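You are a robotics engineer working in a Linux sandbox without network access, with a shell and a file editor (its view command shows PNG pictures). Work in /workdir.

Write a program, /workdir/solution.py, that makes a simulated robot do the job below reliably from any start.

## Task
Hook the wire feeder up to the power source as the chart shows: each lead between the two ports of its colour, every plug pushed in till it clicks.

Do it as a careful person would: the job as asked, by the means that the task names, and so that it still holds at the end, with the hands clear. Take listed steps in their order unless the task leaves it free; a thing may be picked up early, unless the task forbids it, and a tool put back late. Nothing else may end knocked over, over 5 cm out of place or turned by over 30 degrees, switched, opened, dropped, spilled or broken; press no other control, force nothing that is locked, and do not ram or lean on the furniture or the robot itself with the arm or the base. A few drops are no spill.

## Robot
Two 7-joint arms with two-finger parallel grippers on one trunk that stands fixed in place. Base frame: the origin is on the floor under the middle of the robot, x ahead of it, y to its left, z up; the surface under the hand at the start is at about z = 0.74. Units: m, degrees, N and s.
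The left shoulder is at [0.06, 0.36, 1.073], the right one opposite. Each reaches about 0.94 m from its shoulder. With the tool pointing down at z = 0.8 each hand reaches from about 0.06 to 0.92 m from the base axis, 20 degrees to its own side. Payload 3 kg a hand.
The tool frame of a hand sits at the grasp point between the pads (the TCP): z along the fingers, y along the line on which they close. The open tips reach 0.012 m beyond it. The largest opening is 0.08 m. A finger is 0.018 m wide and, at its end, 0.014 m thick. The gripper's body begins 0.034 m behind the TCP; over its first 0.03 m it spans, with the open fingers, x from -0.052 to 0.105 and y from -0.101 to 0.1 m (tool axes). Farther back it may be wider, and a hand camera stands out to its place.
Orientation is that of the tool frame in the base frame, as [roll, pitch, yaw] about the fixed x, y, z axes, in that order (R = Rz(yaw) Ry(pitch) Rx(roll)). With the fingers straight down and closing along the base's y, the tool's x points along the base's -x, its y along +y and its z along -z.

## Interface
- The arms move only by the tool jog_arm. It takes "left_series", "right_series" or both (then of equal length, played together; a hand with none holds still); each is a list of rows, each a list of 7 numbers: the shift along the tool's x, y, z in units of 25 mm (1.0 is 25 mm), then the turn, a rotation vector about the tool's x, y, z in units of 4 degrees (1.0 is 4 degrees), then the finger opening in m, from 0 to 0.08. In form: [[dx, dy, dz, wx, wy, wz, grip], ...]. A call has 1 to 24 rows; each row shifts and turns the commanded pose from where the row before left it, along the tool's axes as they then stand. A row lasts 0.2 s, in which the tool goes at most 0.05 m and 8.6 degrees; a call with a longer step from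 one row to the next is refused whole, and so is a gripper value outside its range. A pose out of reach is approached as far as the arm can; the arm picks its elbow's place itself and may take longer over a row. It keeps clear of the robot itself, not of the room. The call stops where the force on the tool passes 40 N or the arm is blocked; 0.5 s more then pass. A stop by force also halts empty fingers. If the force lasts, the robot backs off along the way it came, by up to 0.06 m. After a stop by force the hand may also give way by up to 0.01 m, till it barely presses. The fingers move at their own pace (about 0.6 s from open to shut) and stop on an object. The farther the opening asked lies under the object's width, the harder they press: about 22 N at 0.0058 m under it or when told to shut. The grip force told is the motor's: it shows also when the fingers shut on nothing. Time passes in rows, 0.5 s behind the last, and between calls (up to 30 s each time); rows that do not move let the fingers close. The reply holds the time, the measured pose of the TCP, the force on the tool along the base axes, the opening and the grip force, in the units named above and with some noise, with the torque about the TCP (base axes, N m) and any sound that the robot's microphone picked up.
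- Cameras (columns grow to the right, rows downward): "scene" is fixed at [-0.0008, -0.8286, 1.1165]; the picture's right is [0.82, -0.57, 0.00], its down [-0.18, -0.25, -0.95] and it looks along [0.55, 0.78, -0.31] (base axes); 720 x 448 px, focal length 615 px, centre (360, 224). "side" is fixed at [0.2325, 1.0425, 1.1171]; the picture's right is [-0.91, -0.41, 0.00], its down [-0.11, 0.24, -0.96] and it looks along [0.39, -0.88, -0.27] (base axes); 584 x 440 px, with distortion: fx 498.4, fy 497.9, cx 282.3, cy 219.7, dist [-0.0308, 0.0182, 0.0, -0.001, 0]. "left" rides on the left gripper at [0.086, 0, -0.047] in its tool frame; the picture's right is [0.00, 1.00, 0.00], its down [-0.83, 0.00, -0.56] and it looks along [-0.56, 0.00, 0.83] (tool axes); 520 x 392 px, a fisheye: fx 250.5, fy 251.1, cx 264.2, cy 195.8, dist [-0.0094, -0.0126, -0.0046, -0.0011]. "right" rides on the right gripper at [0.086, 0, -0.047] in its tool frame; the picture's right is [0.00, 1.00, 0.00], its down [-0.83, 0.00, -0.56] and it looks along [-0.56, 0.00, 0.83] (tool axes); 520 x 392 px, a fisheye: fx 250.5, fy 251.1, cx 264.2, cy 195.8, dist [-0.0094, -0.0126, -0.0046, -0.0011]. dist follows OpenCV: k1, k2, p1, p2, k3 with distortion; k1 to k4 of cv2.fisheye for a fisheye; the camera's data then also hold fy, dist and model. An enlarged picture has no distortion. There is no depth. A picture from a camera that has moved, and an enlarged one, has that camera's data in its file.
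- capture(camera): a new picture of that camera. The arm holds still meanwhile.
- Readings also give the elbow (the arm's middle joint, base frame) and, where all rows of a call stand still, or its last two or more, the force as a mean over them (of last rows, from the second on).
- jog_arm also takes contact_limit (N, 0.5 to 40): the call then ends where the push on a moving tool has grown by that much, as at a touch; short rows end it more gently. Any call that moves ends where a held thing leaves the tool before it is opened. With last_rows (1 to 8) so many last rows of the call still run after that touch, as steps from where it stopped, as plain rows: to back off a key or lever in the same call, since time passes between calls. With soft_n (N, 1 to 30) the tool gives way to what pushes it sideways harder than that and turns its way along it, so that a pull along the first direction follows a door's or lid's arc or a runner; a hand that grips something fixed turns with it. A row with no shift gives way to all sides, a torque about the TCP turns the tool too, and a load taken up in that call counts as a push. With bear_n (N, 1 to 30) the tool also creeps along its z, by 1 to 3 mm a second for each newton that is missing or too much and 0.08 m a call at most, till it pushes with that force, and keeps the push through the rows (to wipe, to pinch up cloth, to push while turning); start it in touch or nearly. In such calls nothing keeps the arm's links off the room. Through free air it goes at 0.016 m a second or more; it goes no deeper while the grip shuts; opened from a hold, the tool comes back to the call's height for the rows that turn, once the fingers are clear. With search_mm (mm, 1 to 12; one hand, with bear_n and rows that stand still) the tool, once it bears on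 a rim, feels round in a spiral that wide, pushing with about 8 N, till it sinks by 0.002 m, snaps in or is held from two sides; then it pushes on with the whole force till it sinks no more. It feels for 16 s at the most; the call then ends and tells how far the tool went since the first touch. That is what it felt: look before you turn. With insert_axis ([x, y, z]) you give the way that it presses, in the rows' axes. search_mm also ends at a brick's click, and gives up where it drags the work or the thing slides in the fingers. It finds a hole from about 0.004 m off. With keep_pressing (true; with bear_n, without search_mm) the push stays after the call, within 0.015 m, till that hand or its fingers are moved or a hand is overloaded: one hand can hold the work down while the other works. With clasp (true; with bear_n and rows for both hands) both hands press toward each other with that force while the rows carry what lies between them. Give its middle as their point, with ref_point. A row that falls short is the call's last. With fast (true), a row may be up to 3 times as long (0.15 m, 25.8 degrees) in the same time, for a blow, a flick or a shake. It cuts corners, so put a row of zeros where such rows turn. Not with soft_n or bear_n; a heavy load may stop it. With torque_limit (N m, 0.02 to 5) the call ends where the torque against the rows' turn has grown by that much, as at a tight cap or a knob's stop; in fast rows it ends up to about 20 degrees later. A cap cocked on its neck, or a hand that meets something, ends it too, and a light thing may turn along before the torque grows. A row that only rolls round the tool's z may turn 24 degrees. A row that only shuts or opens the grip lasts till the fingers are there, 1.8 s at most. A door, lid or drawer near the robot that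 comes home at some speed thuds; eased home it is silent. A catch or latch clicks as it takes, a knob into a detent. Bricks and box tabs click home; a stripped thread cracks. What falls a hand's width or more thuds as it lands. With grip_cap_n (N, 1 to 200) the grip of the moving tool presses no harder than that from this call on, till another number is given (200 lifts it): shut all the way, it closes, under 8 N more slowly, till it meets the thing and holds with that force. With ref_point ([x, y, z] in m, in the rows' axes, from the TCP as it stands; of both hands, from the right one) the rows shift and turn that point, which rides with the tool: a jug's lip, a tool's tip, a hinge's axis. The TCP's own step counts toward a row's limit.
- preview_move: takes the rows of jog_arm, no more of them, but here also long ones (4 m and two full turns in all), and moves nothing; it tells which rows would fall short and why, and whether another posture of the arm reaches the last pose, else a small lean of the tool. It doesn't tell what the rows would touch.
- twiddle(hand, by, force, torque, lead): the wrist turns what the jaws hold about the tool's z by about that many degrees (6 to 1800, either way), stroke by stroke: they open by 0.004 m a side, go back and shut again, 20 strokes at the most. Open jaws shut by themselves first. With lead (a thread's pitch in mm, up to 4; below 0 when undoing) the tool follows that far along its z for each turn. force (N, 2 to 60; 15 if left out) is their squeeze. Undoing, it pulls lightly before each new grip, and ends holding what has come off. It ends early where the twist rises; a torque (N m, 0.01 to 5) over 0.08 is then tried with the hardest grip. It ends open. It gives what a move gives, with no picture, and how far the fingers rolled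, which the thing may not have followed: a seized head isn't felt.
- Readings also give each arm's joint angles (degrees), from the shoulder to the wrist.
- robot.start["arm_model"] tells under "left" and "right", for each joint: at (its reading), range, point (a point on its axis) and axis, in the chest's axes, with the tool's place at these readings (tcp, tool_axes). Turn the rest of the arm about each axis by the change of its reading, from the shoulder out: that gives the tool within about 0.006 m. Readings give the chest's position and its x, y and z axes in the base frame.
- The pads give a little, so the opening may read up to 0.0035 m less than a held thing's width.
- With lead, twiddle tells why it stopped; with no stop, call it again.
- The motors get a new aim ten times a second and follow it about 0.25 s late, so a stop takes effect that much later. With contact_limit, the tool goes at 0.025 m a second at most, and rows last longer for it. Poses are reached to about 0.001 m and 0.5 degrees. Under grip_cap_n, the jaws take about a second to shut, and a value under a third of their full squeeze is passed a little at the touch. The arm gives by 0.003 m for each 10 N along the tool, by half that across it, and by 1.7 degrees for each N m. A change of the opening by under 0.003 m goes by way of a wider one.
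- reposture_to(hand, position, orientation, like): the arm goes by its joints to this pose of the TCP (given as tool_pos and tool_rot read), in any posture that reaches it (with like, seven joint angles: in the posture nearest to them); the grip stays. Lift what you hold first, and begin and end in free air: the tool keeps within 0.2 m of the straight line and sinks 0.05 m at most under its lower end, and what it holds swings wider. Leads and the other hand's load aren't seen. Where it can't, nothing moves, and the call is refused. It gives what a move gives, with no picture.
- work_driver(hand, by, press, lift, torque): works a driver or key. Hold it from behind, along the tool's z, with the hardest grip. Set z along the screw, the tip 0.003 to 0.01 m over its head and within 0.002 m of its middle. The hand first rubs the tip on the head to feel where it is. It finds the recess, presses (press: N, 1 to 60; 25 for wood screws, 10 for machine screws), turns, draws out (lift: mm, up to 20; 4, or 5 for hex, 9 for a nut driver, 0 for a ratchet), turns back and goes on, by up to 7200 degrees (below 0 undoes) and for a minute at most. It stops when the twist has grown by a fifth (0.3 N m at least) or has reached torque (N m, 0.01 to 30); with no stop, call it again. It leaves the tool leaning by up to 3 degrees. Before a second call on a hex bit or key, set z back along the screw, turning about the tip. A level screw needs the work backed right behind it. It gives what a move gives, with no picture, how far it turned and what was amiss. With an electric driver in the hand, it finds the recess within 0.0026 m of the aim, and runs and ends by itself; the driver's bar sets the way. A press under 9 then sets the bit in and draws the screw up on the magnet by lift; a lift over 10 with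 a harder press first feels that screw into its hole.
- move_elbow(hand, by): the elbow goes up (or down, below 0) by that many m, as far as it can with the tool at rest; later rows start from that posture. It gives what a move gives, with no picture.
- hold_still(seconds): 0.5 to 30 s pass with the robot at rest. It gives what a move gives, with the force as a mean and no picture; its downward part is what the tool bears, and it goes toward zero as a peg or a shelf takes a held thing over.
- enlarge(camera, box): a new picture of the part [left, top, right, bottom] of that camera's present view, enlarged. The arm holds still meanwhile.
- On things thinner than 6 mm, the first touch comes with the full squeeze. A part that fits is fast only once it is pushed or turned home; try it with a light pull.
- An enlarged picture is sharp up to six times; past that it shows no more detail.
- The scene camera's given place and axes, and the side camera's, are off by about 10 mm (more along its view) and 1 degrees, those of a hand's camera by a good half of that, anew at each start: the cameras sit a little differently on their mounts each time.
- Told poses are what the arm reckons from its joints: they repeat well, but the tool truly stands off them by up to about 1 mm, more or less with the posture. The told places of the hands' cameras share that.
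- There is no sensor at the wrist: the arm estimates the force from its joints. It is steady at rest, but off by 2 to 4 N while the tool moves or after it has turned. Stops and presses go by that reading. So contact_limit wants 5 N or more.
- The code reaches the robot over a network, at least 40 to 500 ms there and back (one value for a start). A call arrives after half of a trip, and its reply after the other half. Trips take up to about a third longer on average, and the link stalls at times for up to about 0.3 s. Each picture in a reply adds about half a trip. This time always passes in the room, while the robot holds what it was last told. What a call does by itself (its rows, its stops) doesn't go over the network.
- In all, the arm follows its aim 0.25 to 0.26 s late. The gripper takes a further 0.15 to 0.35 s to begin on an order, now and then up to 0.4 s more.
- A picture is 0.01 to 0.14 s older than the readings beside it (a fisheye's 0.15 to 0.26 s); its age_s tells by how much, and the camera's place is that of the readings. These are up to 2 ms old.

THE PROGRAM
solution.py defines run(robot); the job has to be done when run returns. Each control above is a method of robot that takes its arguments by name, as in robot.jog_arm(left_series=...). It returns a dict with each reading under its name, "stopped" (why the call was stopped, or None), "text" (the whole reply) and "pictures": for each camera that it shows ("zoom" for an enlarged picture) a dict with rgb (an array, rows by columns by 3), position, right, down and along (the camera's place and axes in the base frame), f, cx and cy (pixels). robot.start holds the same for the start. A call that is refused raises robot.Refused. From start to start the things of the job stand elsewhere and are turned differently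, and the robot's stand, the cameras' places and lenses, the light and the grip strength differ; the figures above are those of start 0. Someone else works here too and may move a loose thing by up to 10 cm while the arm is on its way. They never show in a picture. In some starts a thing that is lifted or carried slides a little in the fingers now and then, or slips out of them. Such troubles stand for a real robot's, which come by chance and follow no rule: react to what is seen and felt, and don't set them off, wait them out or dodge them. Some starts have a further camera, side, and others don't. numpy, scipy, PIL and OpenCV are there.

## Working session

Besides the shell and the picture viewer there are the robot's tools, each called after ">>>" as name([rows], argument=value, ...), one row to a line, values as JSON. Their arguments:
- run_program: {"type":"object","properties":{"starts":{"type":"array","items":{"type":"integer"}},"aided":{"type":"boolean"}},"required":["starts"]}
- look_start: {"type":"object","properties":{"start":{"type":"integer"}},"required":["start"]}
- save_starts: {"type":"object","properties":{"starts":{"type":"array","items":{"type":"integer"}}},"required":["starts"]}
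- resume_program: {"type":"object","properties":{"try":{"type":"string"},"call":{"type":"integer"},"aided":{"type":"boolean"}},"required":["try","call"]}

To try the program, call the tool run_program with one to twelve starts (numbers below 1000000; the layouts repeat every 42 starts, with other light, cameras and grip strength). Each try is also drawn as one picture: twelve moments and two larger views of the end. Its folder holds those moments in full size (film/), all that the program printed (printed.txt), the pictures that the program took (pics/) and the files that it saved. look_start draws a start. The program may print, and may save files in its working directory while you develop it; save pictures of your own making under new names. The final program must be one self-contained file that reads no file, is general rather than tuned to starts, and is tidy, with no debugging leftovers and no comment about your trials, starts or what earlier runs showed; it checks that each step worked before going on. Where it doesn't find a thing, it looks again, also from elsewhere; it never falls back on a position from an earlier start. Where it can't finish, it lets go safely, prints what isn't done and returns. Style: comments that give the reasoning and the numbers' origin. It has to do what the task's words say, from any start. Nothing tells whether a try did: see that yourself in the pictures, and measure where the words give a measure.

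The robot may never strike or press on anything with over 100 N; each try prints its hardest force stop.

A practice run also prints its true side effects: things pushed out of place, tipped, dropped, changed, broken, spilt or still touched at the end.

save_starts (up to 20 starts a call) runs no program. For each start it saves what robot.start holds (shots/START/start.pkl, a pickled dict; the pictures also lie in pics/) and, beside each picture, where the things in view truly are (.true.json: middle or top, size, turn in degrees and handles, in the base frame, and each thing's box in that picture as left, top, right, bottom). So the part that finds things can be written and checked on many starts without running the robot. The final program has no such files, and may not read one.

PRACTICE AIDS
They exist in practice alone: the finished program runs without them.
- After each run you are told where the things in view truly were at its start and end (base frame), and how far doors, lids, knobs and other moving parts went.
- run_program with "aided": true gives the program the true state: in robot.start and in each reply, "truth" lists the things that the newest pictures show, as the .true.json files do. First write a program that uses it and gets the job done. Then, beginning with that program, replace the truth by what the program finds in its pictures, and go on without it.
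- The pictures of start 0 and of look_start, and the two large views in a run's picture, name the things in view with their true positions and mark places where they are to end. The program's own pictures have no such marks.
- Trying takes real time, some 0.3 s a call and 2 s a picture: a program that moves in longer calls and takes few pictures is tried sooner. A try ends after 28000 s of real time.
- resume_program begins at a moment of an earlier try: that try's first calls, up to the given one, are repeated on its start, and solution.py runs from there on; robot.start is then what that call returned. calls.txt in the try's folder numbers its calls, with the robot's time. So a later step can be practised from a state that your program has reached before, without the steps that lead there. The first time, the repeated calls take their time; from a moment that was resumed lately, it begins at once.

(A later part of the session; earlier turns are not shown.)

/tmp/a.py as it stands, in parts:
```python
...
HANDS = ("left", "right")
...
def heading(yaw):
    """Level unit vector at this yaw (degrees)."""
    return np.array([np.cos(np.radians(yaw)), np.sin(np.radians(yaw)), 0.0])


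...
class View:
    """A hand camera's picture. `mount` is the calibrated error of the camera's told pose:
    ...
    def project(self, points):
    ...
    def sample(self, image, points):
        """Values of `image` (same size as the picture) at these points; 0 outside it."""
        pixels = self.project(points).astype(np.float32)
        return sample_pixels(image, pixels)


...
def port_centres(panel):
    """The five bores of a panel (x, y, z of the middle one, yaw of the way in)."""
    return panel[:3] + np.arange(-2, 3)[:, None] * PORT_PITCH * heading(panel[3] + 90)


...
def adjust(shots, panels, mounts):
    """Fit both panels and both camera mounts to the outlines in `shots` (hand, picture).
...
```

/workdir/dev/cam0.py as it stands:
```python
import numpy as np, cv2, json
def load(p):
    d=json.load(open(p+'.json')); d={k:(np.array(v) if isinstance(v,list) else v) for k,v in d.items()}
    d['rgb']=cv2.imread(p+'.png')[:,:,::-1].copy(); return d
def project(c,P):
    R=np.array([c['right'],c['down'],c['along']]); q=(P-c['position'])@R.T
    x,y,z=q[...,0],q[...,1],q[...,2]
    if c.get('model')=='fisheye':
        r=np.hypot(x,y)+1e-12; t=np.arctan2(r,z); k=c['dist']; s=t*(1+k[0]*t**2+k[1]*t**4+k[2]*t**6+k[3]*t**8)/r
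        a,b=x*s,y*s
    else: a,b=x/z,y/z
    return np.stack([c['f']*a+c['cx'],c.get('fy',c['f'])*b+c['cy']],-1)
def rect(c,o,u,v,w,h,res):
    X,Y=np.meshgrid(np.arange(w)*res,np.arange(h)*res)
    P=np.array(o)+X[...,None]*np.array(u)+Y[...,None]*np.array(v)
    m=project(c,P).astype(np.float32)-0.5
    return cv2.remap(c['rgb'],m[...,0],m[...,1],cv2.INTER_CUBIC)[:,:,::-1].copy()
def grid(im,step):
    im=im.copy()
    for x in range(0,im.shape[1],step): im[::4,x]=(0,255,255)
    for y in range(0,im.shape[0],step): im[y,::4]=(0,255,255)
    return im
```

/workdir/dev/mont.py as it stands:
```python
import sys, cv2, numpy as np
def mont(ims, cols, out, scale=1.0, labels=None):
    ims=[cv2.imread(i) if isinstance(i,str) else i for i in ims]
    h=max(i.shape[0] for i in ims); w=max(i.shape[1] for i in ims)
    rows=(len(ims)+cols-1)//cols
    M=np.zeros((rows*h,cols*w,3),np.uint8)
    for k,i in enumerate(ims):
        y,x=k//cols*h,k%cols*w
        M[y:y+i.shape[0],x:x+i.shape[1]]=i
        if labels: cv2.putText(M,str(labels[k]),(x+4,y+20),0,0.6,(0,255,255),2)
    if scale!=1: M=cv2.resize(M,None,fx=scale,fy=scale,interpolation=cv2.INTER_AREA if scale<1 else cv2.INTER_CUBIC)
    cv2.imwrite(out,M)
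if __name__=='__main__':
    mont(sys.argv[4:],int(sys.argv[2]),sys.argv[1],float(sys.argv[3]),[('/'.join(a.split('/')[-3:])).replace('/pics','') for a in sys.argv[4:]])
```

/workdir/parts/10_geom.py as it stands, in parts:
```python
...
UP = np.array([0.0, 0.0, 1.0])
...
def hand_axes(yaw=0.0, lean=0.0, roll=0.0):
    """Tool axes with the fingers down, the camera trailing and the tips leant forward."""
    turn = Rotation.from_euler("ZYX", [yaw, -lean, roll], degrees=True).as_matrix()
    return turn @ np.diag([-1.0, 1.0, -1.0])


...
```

>>> run_program(starts=[0,1], aided=true)

```text
start 0: the program ran to its end; ended at 59 s after 56 calls; force stops 0; side effects: none; picture: runs/003_start0/film.png
truly, at the start (base frame, m): blue water hose middle [0.369, 0.22, 0.744]; blue plug middle [0.505, 0.276, 0.749], turned -93.0 degrees; blue plug middle [0.5, 0.152, 0.749], turned -93.0 degrees; black welding cable middle [0.358, 0.043, 0.743]; black plug middle [0.494, 0.097, 0.752], turned -94.0 degrees; black plug middle [0.487, -0.027, 0.753], turned -93.0 degrees; red water hose middle [0.471, -0.033, 0.745]; red plug middle [0.602, 0.037, 0.749], turned -87.0 degrees; red plug middle [0.609, -0.087, 0.749], turned -87.0 degrees; grey control lead middle [0.418, -0.223, 0.745]; grey plug middle [0.519, -0.118, 0.751], turned -69.0 degrees; grey plug middle [0.563, -0.234, 0.751], turned -69.0 degrees; green gas hose middle [0.373, -0.302, 0.747]; green plug middle [0.516, -0.325, 0.749], turned -127.0 degrees; green plug middle [0.449, -0.432, 0.749], turned -122.0 degrees; power source middle [0.874, 0.132, 0.886], turned -88.0 degrees
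truly, at the end (base frame, m): blue water hose middle [0.369, 0.22, 0.744]; blue plug middle [0.505, 0.276, 0.749], turned -93.0 degrees; blue plug middle [0.5, 0.152, 0.749], turned -93.0 degrees; black welding cable middle [0.358, 0.043, 0.743]; black plug middle [0.494, 0.097, 0.752], turned -94.0 degrees; black plug middle [0.487, -0.027, 0.753], turned -93.0 degrees; red water hose middle [0.471, -0.033, 0.745]; red plug middle [0.602, 0.037, 0.749], turned -87.0 degrees; red plug middle [0.609, -0.087, 0.749], turned -87.0 degrees; grey control lead middle [0.418, -0.223, 0.745]; grey plug middle [0.519, -0.118, 0.751], turned -69.0 degrees; grey plug middle [0.563, -0.234, 0.751], turned -69.0 degrees; green gas hose middle [0.373, -0.302, 0.747]; green plug middle [0.516, -0.325, 0.749], turned -127.0 degrees; green plug middle [0.449, -0.432, 0.749], turned -122.0 degrees
 gap 0.0799 0.1 None {"right joints allow a turn about the tool's z of": [150.0, -300.0]} []
45.0 right [0.5714, -0.1905, 0.9051] [-149.8, 9.9, 179.0] F [-3.3, -1.3, -2.5] T [0.01, -0.52, 0.04] gap 0.0799 0.0 None {"right joints allow a turn about the tool's z of": [120.0, -260.0]} []
47.0 right [0.555, -0.0611, 0.8851] [179.7, 10.0, 143.8] F [-0.1, -1.6, -1.4] T [0.2, -0.17, 0.03] gap 0.0799 0.0 None {"right joints allow a turn about the tool's z of": [90.0, -290.0]} []
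49.2 right [0.5424, -0.1596, 0.9454] [-180.0, -15.1, 179.0] F [0.0, -0.3, -1.9] T [-0.19, -0.04, 0.03] gap 0.0799 0.0 None {"right joints allow a turn about the tool's z of": [130.0, -220.0]} []
50.7 right [0.6117, -0.161, 0.8349] [-179.9, 7.6, 179.1] F [-2.3, -1.9, -0.8] T [0.11, -0.41, -0.03] gap 0.0799 0.0 None {"right joints allow a turn about the tool's z of": [140.0, -270.0]} []
52.3 right [0.6115, -0.1609, 0.8348] [180.0, 7.8, 179.1] F [-2.5, -1.8, -0.9] T [0.07, -0.43, -0.02] gap 0.0401 0.0 None {'left_mean force': [1.72, 0.83, 0.3], 'right_mean force': [-2.39, -1.89, -0.97], "right joints allow a turn about the tool's z of": [140.0, -270.0]} []
53.6 right [0.6115, -0.1609, 0.8348] [180.0, 7.8, 179.1] F [-2.4, -2.0, -1.0] T [0.1, -0.43, -0.02] gap 0.0201 0.1 None {'left_mean force': [1.81, 0.92, 0.45], 'right_mean force': [-2.45, -1.87, -0.84], "right joints allow a turn about the tool's z of": [140.0, -270.0]} []
54.9 right [0.6115, -0.1609, 0.8348] [180.0, 7.8, 179.1] F [-2.3, -1.9, -1.1] T [0.09, -0.41, 0.0] gap 0.0 17.4 None {'left_mean force': [1.8, 0.9, 0.7], 'right_mean force': [-2.4, -1.92, -0.97], "right joints allow a turn about the tool's z of": [140.0, -270.0]} []
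56.5 right [0.6115, -0.1609, 0.8348] [180.0, 7.8, 179.1] F [-2.5, -2.0, -1.2] T [0.11, -0.42, -0.03] gap 0.0796 0.0 None {'left_mean force': [1.94, 0.96, 0.82], 'right_mean force': [-2.42, -1.99, -1.23], "right joints allow a turn about the tool's z of": [140.0, -270.0]} []
59.0 right [0.3794, -0.299, 0.9792] [-179.9, 0.6, -179.9] F [-1.4, -0.4, -2.1] T [-0.07, -0.24, 0.08] gap 0.0796 0.0 None {"right joints allow a turn about the tool's z of": [150.0, -270.0]} []
([array([0.67922118, 0.12662897, 0.78131986, 2.15193374]), array([ 0.6802911 , -0.16016794,  0.78131986,  0.17662458])], {'left': array([-9.51085526e-05, -5.03263980e-03,  7.87660025e-03,  9.94596504e-03,
        3.26456508e-03, -6.74901193e-03]), 'right': array([ 0.00645971, -0.00837046,  0.00964307, -0.00371035,  0.0016286 ,
        0.0032017 ])})

start 1: the program ran to its end; ended at 58 s after 56 calls; force stops 0; side effects: none; picture: runs/003_start1/film.png
truly, at the start (base frame, m): blue water hose middle [0.297, 0.302, 0.745]; blue plug middle [0.443, 0.28, 0.749], turned -123.0 degrees; blue plug middle [0.375, 0.176, 0.749], turned -123.0 degrees; black welding cable middle [0.267, 0.047, 0.746]; black plug middle [0.401, 0.11, 0.752], turned -90.0 degrees; black plug middle [0.402, -0.014, 0.752], turned -90.0 degrees; red water hose middle [0.276, -0.155, 0.749]; red plug middle [0.396, -0.069, 0.749], turned -77.0 degrees; red plug middle [0.421, -0.19, 0.749], turned -84.0 degrees; grey control lead middle [0.272, -0.163, 0.745]; grey plug middle [0.414, -0.131, 0.751], turned -101.0 degrees; grey plug middle [0.387, -0.253, 0.751], turned -102.0 degrees; green gas hose middle [0.403, -0.479, 0.745]; green plug middle [0.546, -0.442, 0.749], turned -100.0 degrees; green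 plug middle [0.523, -0.564, 0.749], turned -100.0 degrees; power source middle [0.719, 0.029, 0.886], turned -90.0 degrees
truly, at the end (base frame, m): blue water hose middle [0.297, 0.302, 0.745]; blue plug middle [0.443, 0.28, 0.749], turned -123.0 degrees; blue plug middle [0.375, 0.176, 0.749], turned -123.0 degrees; black welding cable middle [0.267, 0.047, 0.746]; black plug middle [0.401, 0.11, 0.752], turned -90.0 degrees; black plug middle [0.402, -0.014, 0.752], turned -90.0 degrees; red water hose middle [0.276, -0.155, 0.749]; red plug middle [0.396, -0.069, 0.749], turned -77.0 degrees; red plug middle [0.421, -0.19, 0.749], turned -84.0 degrees; grey control lead middle [0.272, -0.163, 0.745]; grey plug middle [0.414, -0.131, 0.751], turned -101.0 degrees; grey plug middle [0.387, -0.253, 0.751], turned -102.0 degrees; green gas hose middle [0.403, -0.479, 0.745]; green plug middle [0.546, -0.442, 0.749], turned -100.0 degrees; green plug middle [0.523, -0.564, 0.749], turned -100.0 degrees; hook-up chart middle [0.704, 0.422, 0.847], turned -106.0 degrees
3.5, 0.8, -0.2] T [0.05, 0.48, -0.03] gap 0.08 0.1 None {"right joints allow a turn about the tool's z of": [240.0, -180.0]} []
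44.9 right [0.428, -0.2722, 0.9046] [-150.0, 10.1, 176.1] F [-1.0, -0.9, 0.5] T [0.04, 0.08, 0.14] gap 0.08 0.1 None {"right joints allow a turn about the tool's z of": [130.0, -270.0]} []
46.9 right [0.4157, -0.1424, 0.8861] [-179.9, 9.8, 140.9] F [-1.6, -2.5, 0.7] T [0.38, 0.04, 0.07] gap 0.08 0.1 None {"right joints allow a turn about the tool's z of": [90.0, -290.0]} []
49.0 right [0.3987, -0.2402, 0.9449] [179.7, -14.9, 176.2] F [-2.4, 0.0, 1.3] T [-0.06, -0.12, -0.13] gap 0.08 0.1 None {"right joints allow a turn about the tool's z of": [150.0, -220.0]} []
50.6 right [0.468, -0.2448, 0.8353] [-180.0, 7.9, 176.3] F [-0.7, -0.6, 1.8] T [0.0, 0.2, 0.1] gap 0.08 0.1 None {"right joints allow a turn about the tool's z of": [150.0, -230.0]} []
51.9 right [0.4687, -0.2443, 0.8351] [-180.0, 8.0, 176.2] F [0.6, -0.7, 0.7] T [-0.01, 0.29, 0.04] gap 0.04 0.1 None {'left_mean force': [0.59, -0.01, -1.79], 'right_mean force': [0.39, -0.71, 0.82], "right joints allow a turn about the tool's z of": [150.0, -230.0]} []
53.3 right [0.4687, -0.2443, 0.8351] [-180.0, 8.0, 176.2] F [0.9, -0.8, 0.7] T [0.01, 0.32, 0.01] gap 0.02 0.0 None {'left_mean force': [0.17, 0.02, -1.91], 'right_mean force': [0.52, -0.72, 0.61], "right joints allow a turn about the tool's z of": [150.0, -230.0]} []
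54.6 right [0.4687, -0.2443, 0.8351] [-180.0, 8.0, 176.2] F [1.1, -0.7, 0.7] T [-0.02, 0.34, 0.0] gap 0.0 30.7 None {'left_mean force': [0.06, -0.17, -1.82], 'right_mean force': [1.04, -0.74, 0.63], "right joints allow a turn about the tool's z of": [150.0, -230.0]} []
56.2 right [0.4687, -0.2443, 0.8351] [-180.0, 8.0, 176.2] F [1.1, -0.3, 0.9] T [-0.01, 0.34, 0.02] gap 0.08 0.1 None {'left_mean force': [0.06, -0.14, -1.53], 'right_mean force': [1.06, -0.45, 0.65], "right joints allow a turn about the tool's z of": [150.0, -230.0]} []
57.9 right [0.3793, -0.2987, 0.98] [-179.7, 0.2, -180.0] F [1.1, 0.4, 0.9] T [0.13, 0.2, 0.07] gap 0.08 0.1 None {"right joints allow a turn about the tool's z of": [160.0, -270.0]} []
([array([0.52325406, 0.02991675, 0.78039506, 0.23149173]), array([ 0.55739684, -0.25691343,  0.78039506, -2.53274083])], {'left': array([-5.32086278e-03, -6.32705552e-03,  1.31727907e-02, -3.92433377e-05,
        1.67450647e-03, -2.62078684e-03]), 'right': array([-0.002821  , -0.00076314,  0.01208083, -0.0121341 , -0.01119203,
        0.00060343])})
```

```bash
cd /workdir; ls runs; python dev/mont.py /tmp/m1.png 5 0.6 runs/003_start0/pics/*left.png
```

```text
002_start0
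003_start0
003_start1
```

View /tmp/m1.png

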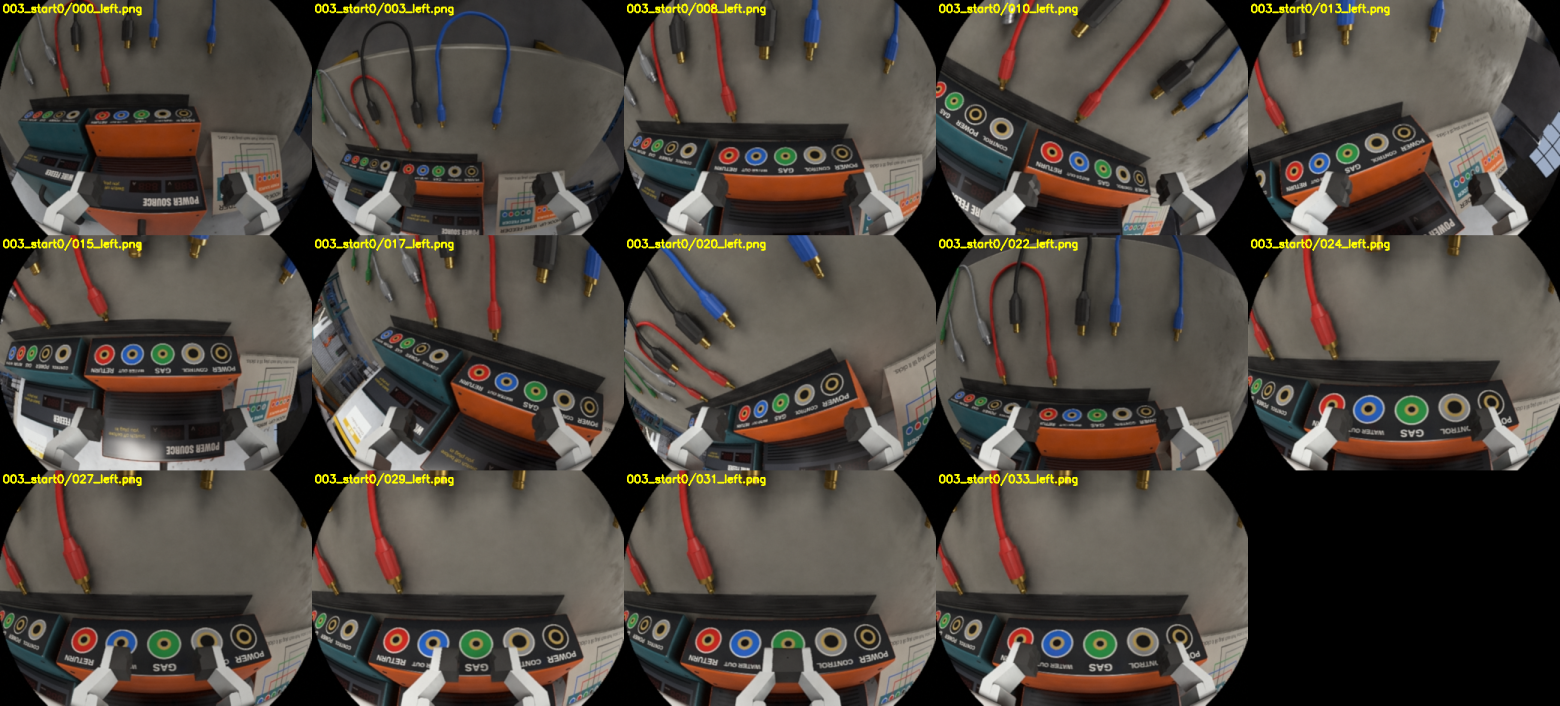

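```bash
cd /workdir; cat parts/10_geom.py parts/20_ports.py - > /tmp/a.py <<'E'
import pickle,time,sys
sys.path.insert(0,'dev')
np.set_printoptions(precision=2,suppress=True,linewidth=160)
for s in (1,0):
    shots,panels=pickle.load(open(f'runs/003_start{s}/cal.pkl','rb'))
    t=time.time()
    panels,mounts,seen=adjust(shots,panels,{h:np.zeros(6) for h in HANDS}); print(time.time()-t)
    for h,p in shots:
        e=np.array([View(p,mounts[h]).project(port_centres(panels[m])[k])-px for _,pp,m,k,px in seen if pp is p]).reshape(-1,2)
        if s==0: print(h,len(e),e.mean(0),e.std(0))
    # free lens
    def mis(x):
        pn=[np.array([*x[3*m:3*m+2],x[6],x[3*m+2]]) for m in (0,1)]; mo={'left':x[7:13],'right':x[13:19]}
        E=[]
        for h,p,m,k,px in seen:
            v=View(p,mo[h]); i=19+3*(h=='right'); v.focal*=1+x[i]; v.centre+=x[i+1:i+3]
            E.append(v.project(port_centres(pn[m])[k])-px)
        return np.concatenate(E)
    x=np.concatenate([panels[0][[0,1,3]],panels[1][[0,1,3]],panels[0][2:3],mounts['left'],mounts['right'],np.zeros(6)])
    r=least_squares(mis,x,x_scale='jac'); print(mis(x).std(),r.fun.std(),(r.x-x)[:19]*1000,r.x[19:]*[100,1,1,100,1,1])
from cam0 import load,grid
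d='runs/002_start0/pics/'
def pl(h,pic,c,yaw):
    u=heading(yaw); v=heading(yaw-90); V=View(pic,mounts[h])
    X,Y=np.meshgrid(np.arange(600)/6000-0.05,np.arange(240)/6000-0.02)
    return grid(V.sample(V.rgb,np.array(c)+X[...,None]*u+Y[...,None]*v)[:,:,::-1],60)
p=[pl(*shots[7],[0.505,0.276,0.749],-3),pl(*shots[9],[0.602,0.037,0.749],3),pl(*shots[8],[0.494,0.097,0.752],-4),pl(*shots[16],[0.519,-0.118,0.751],21),pl(*shots[11],[0.516,-0.325,0.749],-37),pl(*shots[8],[0.5,0.152,0.749],-3)]
cv2.imwrite('/tmp/m1.png',np.vstack([np.hstack(p[i:i+2]) for i in (0,2,4)]))
E
python /tmp/a.py
```

```text
1.5352771282196045
0.694982056994935 0.6699917314675826 [ -0.21  -0.15 -22.96   0.17  -0.35 156.89   0.13  -0.44  -0.82  -0.24  10.21  11.14   0.07  -0.89   0.28   0.41   7.05  -6.38  -1.82] [ 0.04  2.47 -3.15 -0.18 -1.89 -1.63]
1.6005666255950928
left 5 [ 0.32 -0.12] [0.53 0.03]
right 5 [-0.38 -0.08] [0.53 0.09]
left 9 [ 0.21 -1.61] [0.45 0.19]
left 8 [-0.67  0.21] [0.48 0.29]
left 5 [0.2  1.16] [0.1  0.26]
left 9 [-0.88 -0.07] [0.65 0.05]
left 1 [0.01 1.78] [0. 0.]
left 5 [-0.31 -0.36] [0.41 0.67]
left 7 [0.1  0.19] [0.16 0.09]
left 1 [ 1.14 -1.52] [0. 0.]
right 7 [ 0.71 -0.86] [0.4  0.13]
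right 5 [-0.45  0.26] [0.7  0.07]
right 9 [0.02 0.49] [0.4  0.31]
right 9 [0.7  0.42] [0.71 0.1 ]
right 5 [-0.24 -0.16] [0.19 0.05]
right 8 [ 0.07 -0.05] [0.46 0.32]
right 6 [-0.26  0.03] [0.17 0.06]
right 2 [-0.65 -1.79] [0.32 0.17]
0.705238638190607 0.6574474255446394 [  -0.17    0.77  342.62   -0.01    0.15 -253.26   -0.58   -0.84    0.48    2.02  -14.97    1.85   -6.      1.27    0.17    1.83   -1.97    2.56    0.93] [-0.69 -0.41  4.85 -0.81  1.53  1.23]
```

View /tmp/m1.png

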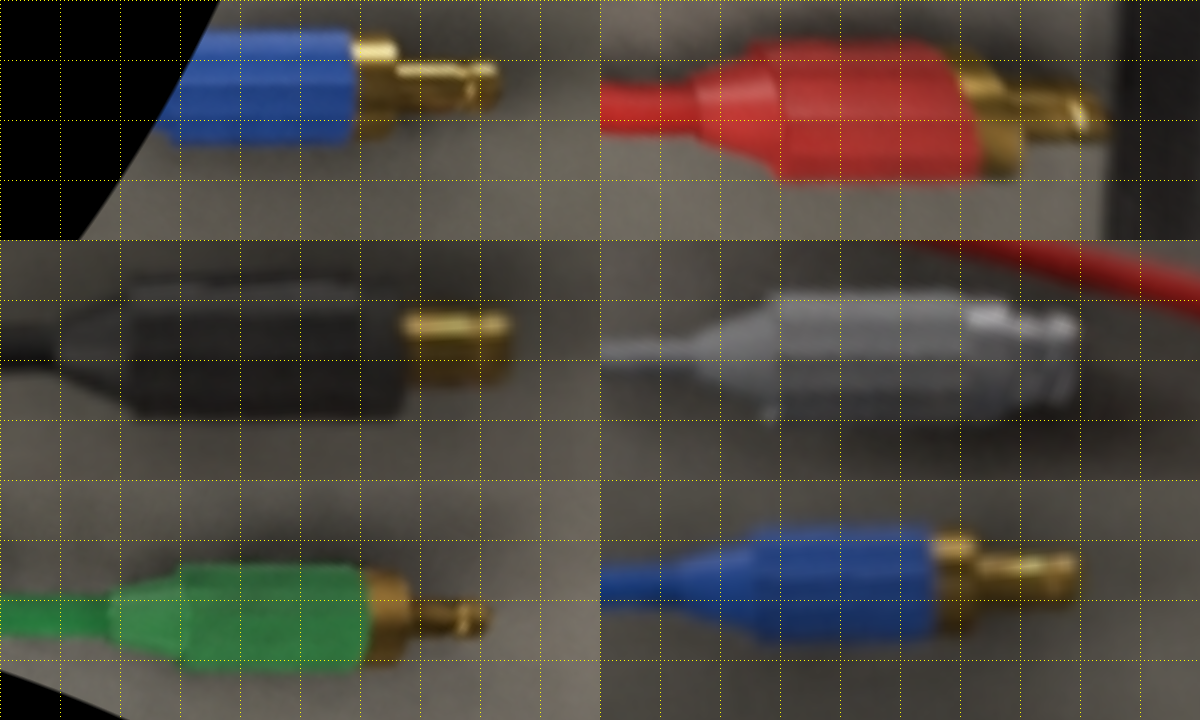

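```bash
cd /workdir; cat > dev/lib1.py <<'E'
import pickle
np.set_printoptions(precision=4,suppress=True,linewidth=200)
def pose(r,h): return np.array(r[h+'_tool_pos'],float), Rotation.from_euler('xyz',r[h+'_tool_rot'],degrees=True).as_matrix()
def rows(p,R,p1,R1,g,step=0.04,turn=7):
    rv=Rotation.from_matrix(R.T@R1).as_rotvec()
    n=int(max(1,np.ceil(np.linalg.norm(p1-p)/step),np.ceil(np.degrees(np.linalg.norm(rv))/turn)))
    out=[]
    for i in range(n):
        Ri=R@Rotation.from_rotvec(rv*i/n).as_matrix()
        out.append([*map(float,Ri.T@(p1-p)/n/0.025),*map(float,np.degrees(rv)/n/4),float(g)])
    return out
class B:
    def __init__(s,robot):
        s.robot=robot; s.r=robot.start; s.g={h:min(0.08,s.r[h+'_finger_gap']) if s.r[h+'_grip_force']<3 else 0 for h in HANDS}; s.log=[]
        s.cmd={h:pose(s.r,h) for h in HANDS}; s.n=0
    def go(s,h,p,R=None,g=None,step=0.04,still=0,**kw):
        p0,R0=s.cmd[h]
        if R is None: R=R0
        if g is not None: s.g[h]=g
        rs=rows(p0,R0,np.array(p,float),R,s.g[h],step)+[[0,0,0,0,0,0,s.g[h]]]*still
        s.cmd[h]=(np.array(p,float),R)
        for i in range(0,len(rs),24):
            s.jog(h,rs[i:i+24],**kw)
            if s.r['stopped']: break
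        return s.r
    def grip(s,h,g,n=1,**kw):
        s.g[h]=g; return s.jog(h,[[0,0,0,0,0,0,g]]*n,**kw)
    def jog(s,h,rs,**kw):
        s.r=s.robot.jog_arm(**{h+'_series':rs},**kw); s.n+=1; s.show(h)
        if s.r['stopped'] or 'bear_n' in kw: s.cmd[h]=pose(s.r,h)
        return s.r
    def show(s,h):
        r=s.r; p,R=pose(r,h)
        ex=[l for l in r['text'].split('\n') if not l.startswith(('left_','right_','chest','clock','left joints','right joints'))]
        print(s.n,r['clock'],h[0],r[h+'_tool_pos'],'err',((p-s.cmd[h][0])*1000).round(1),np.degrees(Rotation.from_matrix(R@s.cmd[h][1].T).as_rotvec()).round(1),'F',r[h+'_contact_force'],'gap',r[h+'_finger_gap'],r[h+'_grip_force'],r['stopped'] or '',ex or '')
    def cap(s,h,box=None):
        r=s.robot.capture(camera=h) if box is None else s.robot.enlarge(camera=h,box=[int(v) for v in box]); s.n+=1
        s.log.append((dict(s.r,pictures=None),r)); s.truth=r.get('truth'); return r
    def plugs(s,col,cam='scene'):
        s.cap(cam)
        P=sorted([t for t in s.truth if t['name']==col+' plug'],key=lambda t:-t['centre'][1])
        print('   truth',[(t['centre'],t['yaw']+90,t['tilt']) for t in P]); return P
    def save(s): pickle.dump(s.log,open('log.pkl','wb'))
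E
cat parts/10_geom.py parts/20_ports.py dev/lib1.py - > solution.py <<'E'
def run(robot):
    b=B(robot)
    panels=[np.array([0.67922118, 0.12662897, 0.78031986, 2.15193374]), np.array([ 0.6802911 , -0.16016794,  0.78031986,  0.17662458])]
    b.go('right',[0.38,-0.5,1.05])
    for col,idx,m,k,h in [('blue',0,0,3,'left'),('black',0,0,0,'left')]:
        t=b.plugs(col)[idx]; c=np.array(t['centre']); yaw=t['yaw']+90; L=t['size'][2]
        off=-0.009; dz=0.004 if col!='black' else 0.002
        g=c+off*heading(yaw)+dz*UP
        b.go(h,g+0.06*UP,hand_axes(yaw,8),0.04,still=2)
        b.go(h,g,step=0.02,still=1)
        b.cap(h)
        b.grip(h,0)
        b.plugs(col,h)
        b.go(h,g+0.05*UP,step=0.015)
        b.plugs(col,h)
        port=port_centres(panels[m])[k]; a=heading(panels[m][3])
        touch=port-a*(L/2-off)+dz*UP
        R=hand_axes(panels[m][3],8)
        b.go(h,touch-0.03*a+0.02*UP,R,step=0.02)
        b.go(h,touch-0.005*a,R,step=0.02,still=2)
        b.plugs(col,h); print('port',port)
        b.cap('scene',[290,150,410,240])
        for i in range(8):
            b.go(h,touch+0.003*(i+1)*a,R,step=0.003,contact_limit=12)
            if b.r['stopped']: break
        b.plugs(col,h)
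        b.grip(h,0,3,bear_n=15,search_mm=4,insert_axis=list(map(float,R.T@a)))
        b.plugs(col,h)
        b.cap('scene',[290,150,410,240])
        b.grip(h,0.034)
        b.go(h,b.cmd[h][0]+0.06*UP,step=0.02)
        b.plugs(col,h)
        b.plugs(col)
    b.save()
E
```

```text
(no output)
```

>>> run_program(starts=[0], aided=true)

```text
start 0: the program ran to its end; ended at 81 s after 57 calls; force stops 1, the hardest at 40 N; side effects: none; picture: runs/004_start0/film.png
truly, at the start (base frame, m): blue water hose middle [0.369, 0.22, 0.744]; blue plug middle [0.505, 0.276, 0.749], turned -93.0 degrees; blue plug middle [0.5, 0.152, 0.749], turned -93.0 degrees; black welding cable middle [0.358, 0.043, 0.743]; black plug middle [0.494, 0.097, 0.752], turned -94.0 degrees; black plug middle [0.487, -0.027, 0.753], turned -93.0 degrees; red water hose middle [0.471, -0.033, 0.745]; red plug middle [0.602, 0.037, 0.749], turned -87.0 degrees; red plug middle [0.609, -0.087, 0.749], turned -87.0 degrees; grey control lead middle [0.418, -0.223, 0.745]; grey plug middle [0.519, -0.118, 0.751], turned -69.0 degrees; grey plug middle [0.563, -0.234, 0.751], turned -69.0 degrees; green gas hose middle [0.373, -0.302, 0.747]; green plug middle [0.516, -0.325, 0.749], turned -127.0 degrees; green plug middle [0.449, -0.432, 0.749], turned -122.0 degrees; power source middle [0.874, 0.132, 0.886], turned -88.0 degrees
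truly, at the end (base frame, m): blue water hose middle [0.466, 0.24, 0.745]; blue plug middle [0.628, 0.179, 0.75], turned -125.0 degrees; blue plug middle [0.507, 0.138, 0.75], turned -111.0 degrees; black welding cable middle [0.449, 0.042, 0.75]; black plug middle [0.638, 0.02, 0.756], turned -104.0 degrees; black plug middle [0.487, -0.032, 0.753], turned -88.0 degrees; red water hose middle [0.47, -0.031, 0.745]; red plug middle [0.599, 0.043, 0.749], turned -85.0 degrees; red plug middle [0.609, -0.087, 0.749], turned -87.0 degrees; grey control lead middle [0.418, -0.223, 0.745]; grey plug middle [0.519, -0.118, 0.751], turned -69.0 degrees; grey plug middle [0.563, -0.234, 0.751], turned -69.0 degrees; green gas hose middle [0.373, -0.302, 0.747]; green plug middle [0.516, -0.325, 0.749], turned -127.0 degrees; green plug middle [0.449, -0.432, 0.749], turned -122.0 degrees; power source middle [0.874, 0.132, 0.886], turned -88.0 degrees
, 0.097, 0.803], -4.0, 90), ([0.487, -0.028, 0.753], -3.0, 88)]
38 50.3 l [0.6095, 0.0247, 0.8052] err [2.5 0.9 2.9] [-0.7 -0.1 -0.1] F [-0.7, 1.4, -1.0] gap 0.0241 22.2  ['stops so far: 1, the hardest at 40 N']
39 51.7 l [0.6351, 0.0249, 0.7856] err [3.1 0.1 3.3] [-0.7 -0.2 -0.2] F [0.8, 1.1, -0.5] gap 0.0241 21.8  ['stops so far: 1, the hardest at 40 N']
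   truth [([0.642, 0.025, 0.782], 2.0, 90), ([0.487, -0.032, 0.753], 2.0, 90)]
port [0.683  0.0267 0.7803]
42 53.2 l [0.6389, 0.0247, 0.7854] err [-1.1 -0.4  3.1] [-0.6 -0.   0.1] F [-10.1, 2.1, 0.6] gap 0.0241 21.8  ['stops so far: 1, the hardest at 40 N']
43 54.2 l [0.639, 0.0245, 0.7853] err [-4.  -0.7  3. ] [-0.6 -0.   0.1] F [-17.8, 3.1, 2.5] gap 0.0241 22.4  ['stops so far: 1, the hardest at 40 N']
44 55.2 l [0.6394, 0.0243, 0.7845] err [-6.6 -1.   2.2] [-0.5  0.3  0.1] F [-23.7, 2.6, 1.9] gap 0.0241 22.1  ['stops so far: 1, the hardest at 40 N']
45 56.2 l [0.6419, 0.0242, 0.783] err [-7.1 -1.2  0.7] [-0.5  0.5 -0. ] F [-25.2, 2.9, 1.2] gap 0.0241 22.1  ['stops so far: 1, the hardest at 40 N']
46 57.2 l [0.6449, 0.0243, 0.7827] err [-7.1 -1.2  0.4] [-0.5  0.6 -0. ] F [-26.1, 2.5, 0.2] gap 0.0241 21.9  ['stops so far: 1, the hardest at 40 N']
47 58.0 l [0.6485, 0.0239, 0.7832] err [-6.5 -1.7  0.9] [-0.6  0.5 -0.1] F [-25.6, 0.0, 0.7] gap 0.0241 22.0  ['stops so far: 1, the hardest at 40 N']
48 59.0 l [0.6511, 0.024, 0.7831] err [-6.9 -1.8  0.8] [-0.6  0.5 -0.1] F [-25.0, 3.4, 0.3] gap 0.0241 21.7  ['stops so far: 1, the hardest at 40 N']
49 60.0 l [0.6538, 0.0239, 0.7834] err [-7.2 -2.   1.1] [-0.6  0.5 -0.1] F [-26.5, 1.4, 0.9] gap 0.0241 21.9  ['stops so far: 1, the hardest at 40 N']
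   truth [([0.646, 0.024, 0.78], 2.0, 91), ([0.487, -0.032, 0.753], 2.0, 90)]
51 76.9 l [0.6537, 0.0228, 0.7838] err [-7.3 -3.1  1.5] [-0.7 -0.   0.2] F [-7.7, -1.1, 0.1] gap 0.0241 22.2  ['the left tool went since the first touch: [0.0, -0.0013, 0.0004]', 'stops so far: 1, the hardest at 40 N']
   truth [([0.646, 0.023, 0.781], 3.0, 91), ([0.487, -0.032, 0.753], 2.0, 90)]
54 78.8 l [0.6538, 0.0229, 0.7837] err [ 0.1  0.1 -0.1] [-0.1 -0.  -0. ] F [-0.1, -1.2, 1.2] gap 0.034 0.1  ['stops so far: 1, the hardest at 40 N']
55 80.2 l [0.6568, 0.023, 0.8447] err [3.1 0.2 0.9] [-0.1 -0.1 -0. ] F [0.2, -0.8, 0.4] gap 0.034 0.0  ['stops so far: 1, the hardest at 40 N']
   truth [([0.638, 0.02, 0.756], -14.0, 85), ([0.487, -0.032, 0.753], 2.0, 90)]
   truth [([0.638, 0.02, 0.756], -14.0, 85), ([0.487, -0.032, 0.753], 2.0, 90)]
```

```bash
cd /workdir; cat runs/004_start0/printed.txt; ls runs/004_start0/pics/*.png | xargs -n1 basename | tr '\n' ' '
```

```text
1 2.0 r [0.3799, -0.4999, 1.0497] err [-0.1  0.1 -0.3] [ 0.2 -0.1  0. ] F [-1.4, -1.0, -0.5] gap 0.0799 0.1  
   truth [([0.505, 0.276, 0.749], -3.0, 90), ([0.5, 0.152, 0.749], -3.0, 90)]
3 4.5 l [0.4963, 0.2764, 0.813] err [ 0.3 -0.1  0. ] [-0.1  0.1 -0.1] F [2.9, 0.2, 1.1] gap 0.0401 0.0  
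4 6.1 l [0.4955, 0.2774, 0.7534] err [-0.5  0.9  0.4] [-0.1  0.1 -0. ] F [2.2, 0.7, 1.6] gap 0.0398 0.1 stopped in row 4 (left hand): the force on the tool passed its limit at 40 N (the readings are from after the stop); the commanded pose is now the measured one ['stops so far: 1, the hardest at 40 N', 'stopped in row 4 (left hand): the force on the tool passed its limit at 40 N (the readings are from after the stop); the commanded pose is now the measured one']
6 7.4 l [0.4952, 0.2776, 0.7534] err [-0.3  0.2  0. ] [0. 0. 0.] F [2.0, 0.9, 0.9] gap 0.0177 22.1  ['stops so far: 1, the hardest at 40 N']
   truth [([0.506, 0.277, 0.75], -3.0, 90), ([0.5, 0.152, 0.749], -3.0, 90)]
8 9.0 l [0.4954, 0.2765, 0.8036] err [-0.6  0.   0.6] [-0.  -0.  -0.1] F [2.6, 0.3, 0.2] gap 0.0177 21.5  ['stops so far: 1, the hardest at 40 N']
   truth [([0.506, 0.276, 0.8], -3.0, 90), ([0.5, 0.152, 0.749], -3.0, 90)]
10 11.3 l [0.6047, 0.1736, 0.8046] err [-0.7 -0.3  0.3] [ 0.1  0.3 -0.1] F [1.8, 0.8, 1.1] gap 0.0177 22.5  ['stops so far: 1, the hardest at 40 N']
11 12.7 l [0.63, 0.1751, 0.7847] err [-0.4  0.3  0.4] [-0.   0.4 -0.2] F [1.4, -0.6, 1.9] gap 0.0177 21.6  ['stops so far: 1, the hardest at 40 N']
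   truth [([0.64, 0.175, 0.781], 2.0, 90), ([0.501, 0.148, 0.75], 3.0, 90)]
port [0.6773 0.1766 0.7803]
14 14.2 l [0.6384, 0.1744, 0.7854] err [ 0.  -0.7  1.1] [-0.   0.1 -0.1] F [-0.1, -2.1, 1.1] gap 0.0177 22.7  ['stops so far: 1, the hardest at 40 N']
15 15.2 l [0.6409, 0.1745, 0.7856] err [-0.5 -0.7  1.3] [-0.   0.1 -0.1] F [-1.4, -3.1, 1.6] gap 0.0177 22.2  ['stops so far: 1, the hardest at 40 N']
16 16.1 l [0.6438, 0.1746, 0.7857] err [-0.6 -0.8  1.4] [-0.1 -0.   0. ] F [0.0, -1.4, 1.7] gap 0.0177 22.4  ['stops so far: 1, the hardest at 40 N']
17 17.1 l [0.6467, 0.1746, 0.7857] err [-0.7 -0.9  1.4] [-0.   0.1 -0.1] F [-1.8, -1.7, 2.7] gap 0.0177 21.9  ['stops so far: 1, the hardest at 40 N']
18 18.1 l [0.6467, 0.1746, 0.7855] err [-3.7 -1.   1.2] [-0.   0.2 -0.1] F [-10.2, -2.5, 4.9] gap 0.0177 21.3  ['stops so far: 1, the hardest at 40 N']
19 19.1 l [0.647, 0.1744, 0.7847] err [-6.4 -1.3  0.4] [0.1 0.5 0.1] F [-15.8, -2.2, 4.6] gap 0.0177 21.7  ['stops so far: 1, the hardest at 40 N']
20 19.9 l [0.6477, 0.1741, 0.7826] err [-8.7 -1.7 -1.7] [ 0.2  0.9 -0. ] F [-21.7, -3.0, 4.2] gap 0.0177 22.1  ['stops so far: 1, the hardest at 40 N']
21 20.9 l [0.6496, 0.174, 0.7815] err [-9.8 -1.9 -2.8] [ 0.2  1.1 -0.2] F [-23.4, -1.7, 1.2] gap 0.0177 22.2  ['stops so far: 1, the hardest at 40 N']
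   truth [([0.657, 0.174, 0.779], 2.0, 95), ([0.501, 0.148, 0.75], 3.0, 90)]
23 37.9 l [0.6505, 0.1725, 0.7816] err [-8.9 -3.4 -2.7] [ 0.9  0.4 -0.1] F [-6.9, -1.2, 0.3] gap 0.0177 21.9  ['the left tool went since the first touch: [0.0007, -0.0015, 0.0002]', 'stops so far: 1, the hardest at 40 N']
   truth [([0.657, 0.173, 0.78], 4.0, 101), ([0.502, 0.146, 0.75], 0.0, 90)]
26 39.8 l [0.6506, 0.1721, 0.7812] err [ 0.1 -0.4 -0.4] [-0.   0.   0.1] F [-0.8, -0.6, 1.5] gap 0.0337 0.1  ['stops so far: 1, the hardest at 40 N']
27 41.1 l [0.6526, 0.1734, 0.8432] err [2.1 0.9 1.6] [-0.8 -0.1  0.1] F [0.0, 0.4, 0.7] gap 0.0337 0.2  ['stops so far: 1, the hardest at 40 N']
   truth [([0.628, 0.179, 0.75], -35.0, 90), ([0.507, 0.139, 0.75], -19.0, 90)]
   truth [([0.628, 0.179, 0.75], -35.0, 90), ([0.507, 0.139, 0.75], -19.0, 90)]
   truth [([0.494, 0.097, 0.752], -4.0, 90), ([0.487, -0.027, 0.753], -3.0, 88)]
31 43.5 l [0.4876, 0.0982, 0.8158] err [2.6 0.6 1.8] [-0.7 -0.3  0.4] F [-0.5, 0.4, 1.3] gap 0.0398 0.1  ['stops so far: 1, the hardest at 40 N']
32 45.1 l [0.4874, 0.0969, 0.7558] err [ 2.4 -0.7  1.8] [-0.7 -0.2  0.4] F [0.7, 0.9, 0.4] gap 0.0398 0.1  ['stops so far: 1, the hardest at 40 N']
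34 46.5 l [0.4874, 0.097, 0.7558] err [ 2.4 -0.6  1.8] [-0.7 -0.3  0.4] F [0.2, 1.1, 0.9] gap 0.0241 22.0  ['stops so far: 1, the hardest at 40 N']
   truth [([0.494, 0.097, 0.752], -4.0, 90), ([0.487, -0.027, 0.753], -3.0, 88)]
36 48.0 l [0.4879, 0.0978, 0.8065] err [2.9 0.2 2.5] [-0.7 -0.3  0.3] F [0.9, 0.5, 0.8] gap 0.0241 22.0  ['stops so far: 1, the hardest at 40 N']
   truth [([0.495, 0.097, 0.803], -4.0, 90), ([0.487, -0.028, 0.753], -3.0, 88)]
38 50.3 l [0.6095, 0.0247, 0.8052] err [2.5 0.9 2.9] [-0.7 -0.1 -0.1] F [-0.7, 1.4, -1.0] gap 0.0241 22.2  ['stops so far: 1, the hardest at 40 N']
39 51.7 l [0.6351, 0.0249, 0.7856] err [3.1 0.1 3.3] [-0.7 -0.2 -0.2] F [0.8, 1.1, -0.5] gap 0.0241 21.8  ['stops so far: 1, the hardest at 40 N']
   truth [([0.642, 0.025, 0.782], 2.0, 90), ([0.487, -0.032, 0.753], 2.0, 90)]
port [0.683  0.0267 0.7803]
42 53.2 l [0.6389, 0.0247, 0.7854] err [-1.1 -0.4  3.1] [-0.6 -0.   0.1] F [-10.1, 2.1, 0.6] gap 0.0241 21.8  ['stops so far: 1, the hardest at 40 N']
43 54.2 l [0.639, 0.0245, 0.7853] err [-4.  -0.7  3. ] [-0.6 -0.   0.1] F [-17.8, 3.1, 2.5] gap 0.0241 22.4  ['stops so far: 1, the hardest at 40 N']
44 55.2 l [0.6394, 0.0243, 0.7845] err [-6.6 -1.   2.2] [-0.5  0.3  0.1] F [-23.7, 2.6, 1.9] gap 0.0241 22.1  ['stops so far: 1, the hardest at 40 N']
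45 56.2 l [0.6419, 0.0242, 0.783] err [-7.1 -1.2  0.7] [-0.5  0.5 -0. ] F [-25.2, 2.9, 1.2] gap 0.0241 22.1  ['stops so far: 1, the hardest at 40 N']
46 57.2 l [0.6449, 0.0243, 0.7827] err [-7.1 -1.2  0.4] [-0.5  0.6 -0. ] F [-26.1, 2.5, 0.2] gap 0.0241 21.9  ['stops so far: 1, the hardest at 40 N']
47 58.0 l [0.6485, 0.0239, 0.7832] err [-6.5 -1.7  0.9] [-0.6  0.5 -0.1] F [-25.6, 0.0, 0.7] gap 0.0241 22.0  ['stops so far: 1, the hardest at 40 N']
48 59.0 l [0.6511, 0.024, 0.7831] err [-6.9 -1.8  0.8] [-0.6  0.5 -0.1] F [-25.0, 3.4, 0.3] gap 0.0241 21.7  ['stops so far: 1, the hardest at 40 N']
49 60.0 l [0.6538, 0.0239, 0.7834] err [-7.2 -2.   1.1] [-0.6  0.5 -0.1] F [-26.5, 1.4, 0.9] gap 0.0241 21.9  ['stops so far: 1, the hardest at 40 N']
   truth [([0.646, 0.024, 0.78], 2.0, 91), ([0.487, -0.032, 0.753], 2.0, 90)]
51 76.9 l [0.6537, 0.0228, 0.7838] err [-7.3 -3.1  1.5] [-0.7 -0.   0.2] F [-7.7, -1.1, 0.1] gap 0.0241 22.2  ['the left tool went since the first touch: [0.0, -0.0013, 0.0004]', 'stops so far: 1, the hardest at 40 N']
   truth [([0.646, 0.023, 0.781], 3.0, 91), ([0.487, -0.032, 0.753], 2.0, 90)]
54 78.8 l [0.6538, 0.0229, 0.7837] err [ 0.1  0.1 -0.1] [-0.1 -0.  -0. ] F [-0.1, -1.2, 1.2] gap 0.034 0.1  ['stops so far: 1, the hardest at 40 N']
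55 80.2 l [0.6568, 0.023, 0.8447] err [3.1 0.2 0.9] [-0.1 -0.1 -0. ] F [0.2, -0.8, 0.4] gap 0.034 0.0  ['stops so far: 1, the hardest at 40 N']
   truth [([0.638, 0.02, 0.756], -14.0, 85), ([0.487, -0.032, 0.753], 2.0, 90)]
   truth [([0.638, 0.02, 0.756], -14.0, 85), ([0.487, -0.032, 0.753], 2.0, 90)]
000_left.png 000_right.png 000_scene.png 000_side.png 002_scene.png 005_left.png 008_left.png 010_left.png 014_left.png 015_zoom.png 025_left.png 028_left.png 029_zoom.png 032_left.png 033_scene.png 034_scene.png 037_left.png 039_left.png 042_left.png 046_left.png 047_zoom.png 057_left.png 060_left.png 061_zoom.png 064_left.png 065_scene.png 
```

```bash
cd /workdir/runs/004_start0/pics; python ../../../dev/mont.py /tmp/m1.png 3 0.7 005_left.png 014_left.png 015_zoom.png 025_left.png 029_zoom.png 046_left.png 047_zoom.png 061_zoom.png 065_scene.png
```

```text
(no output)
```

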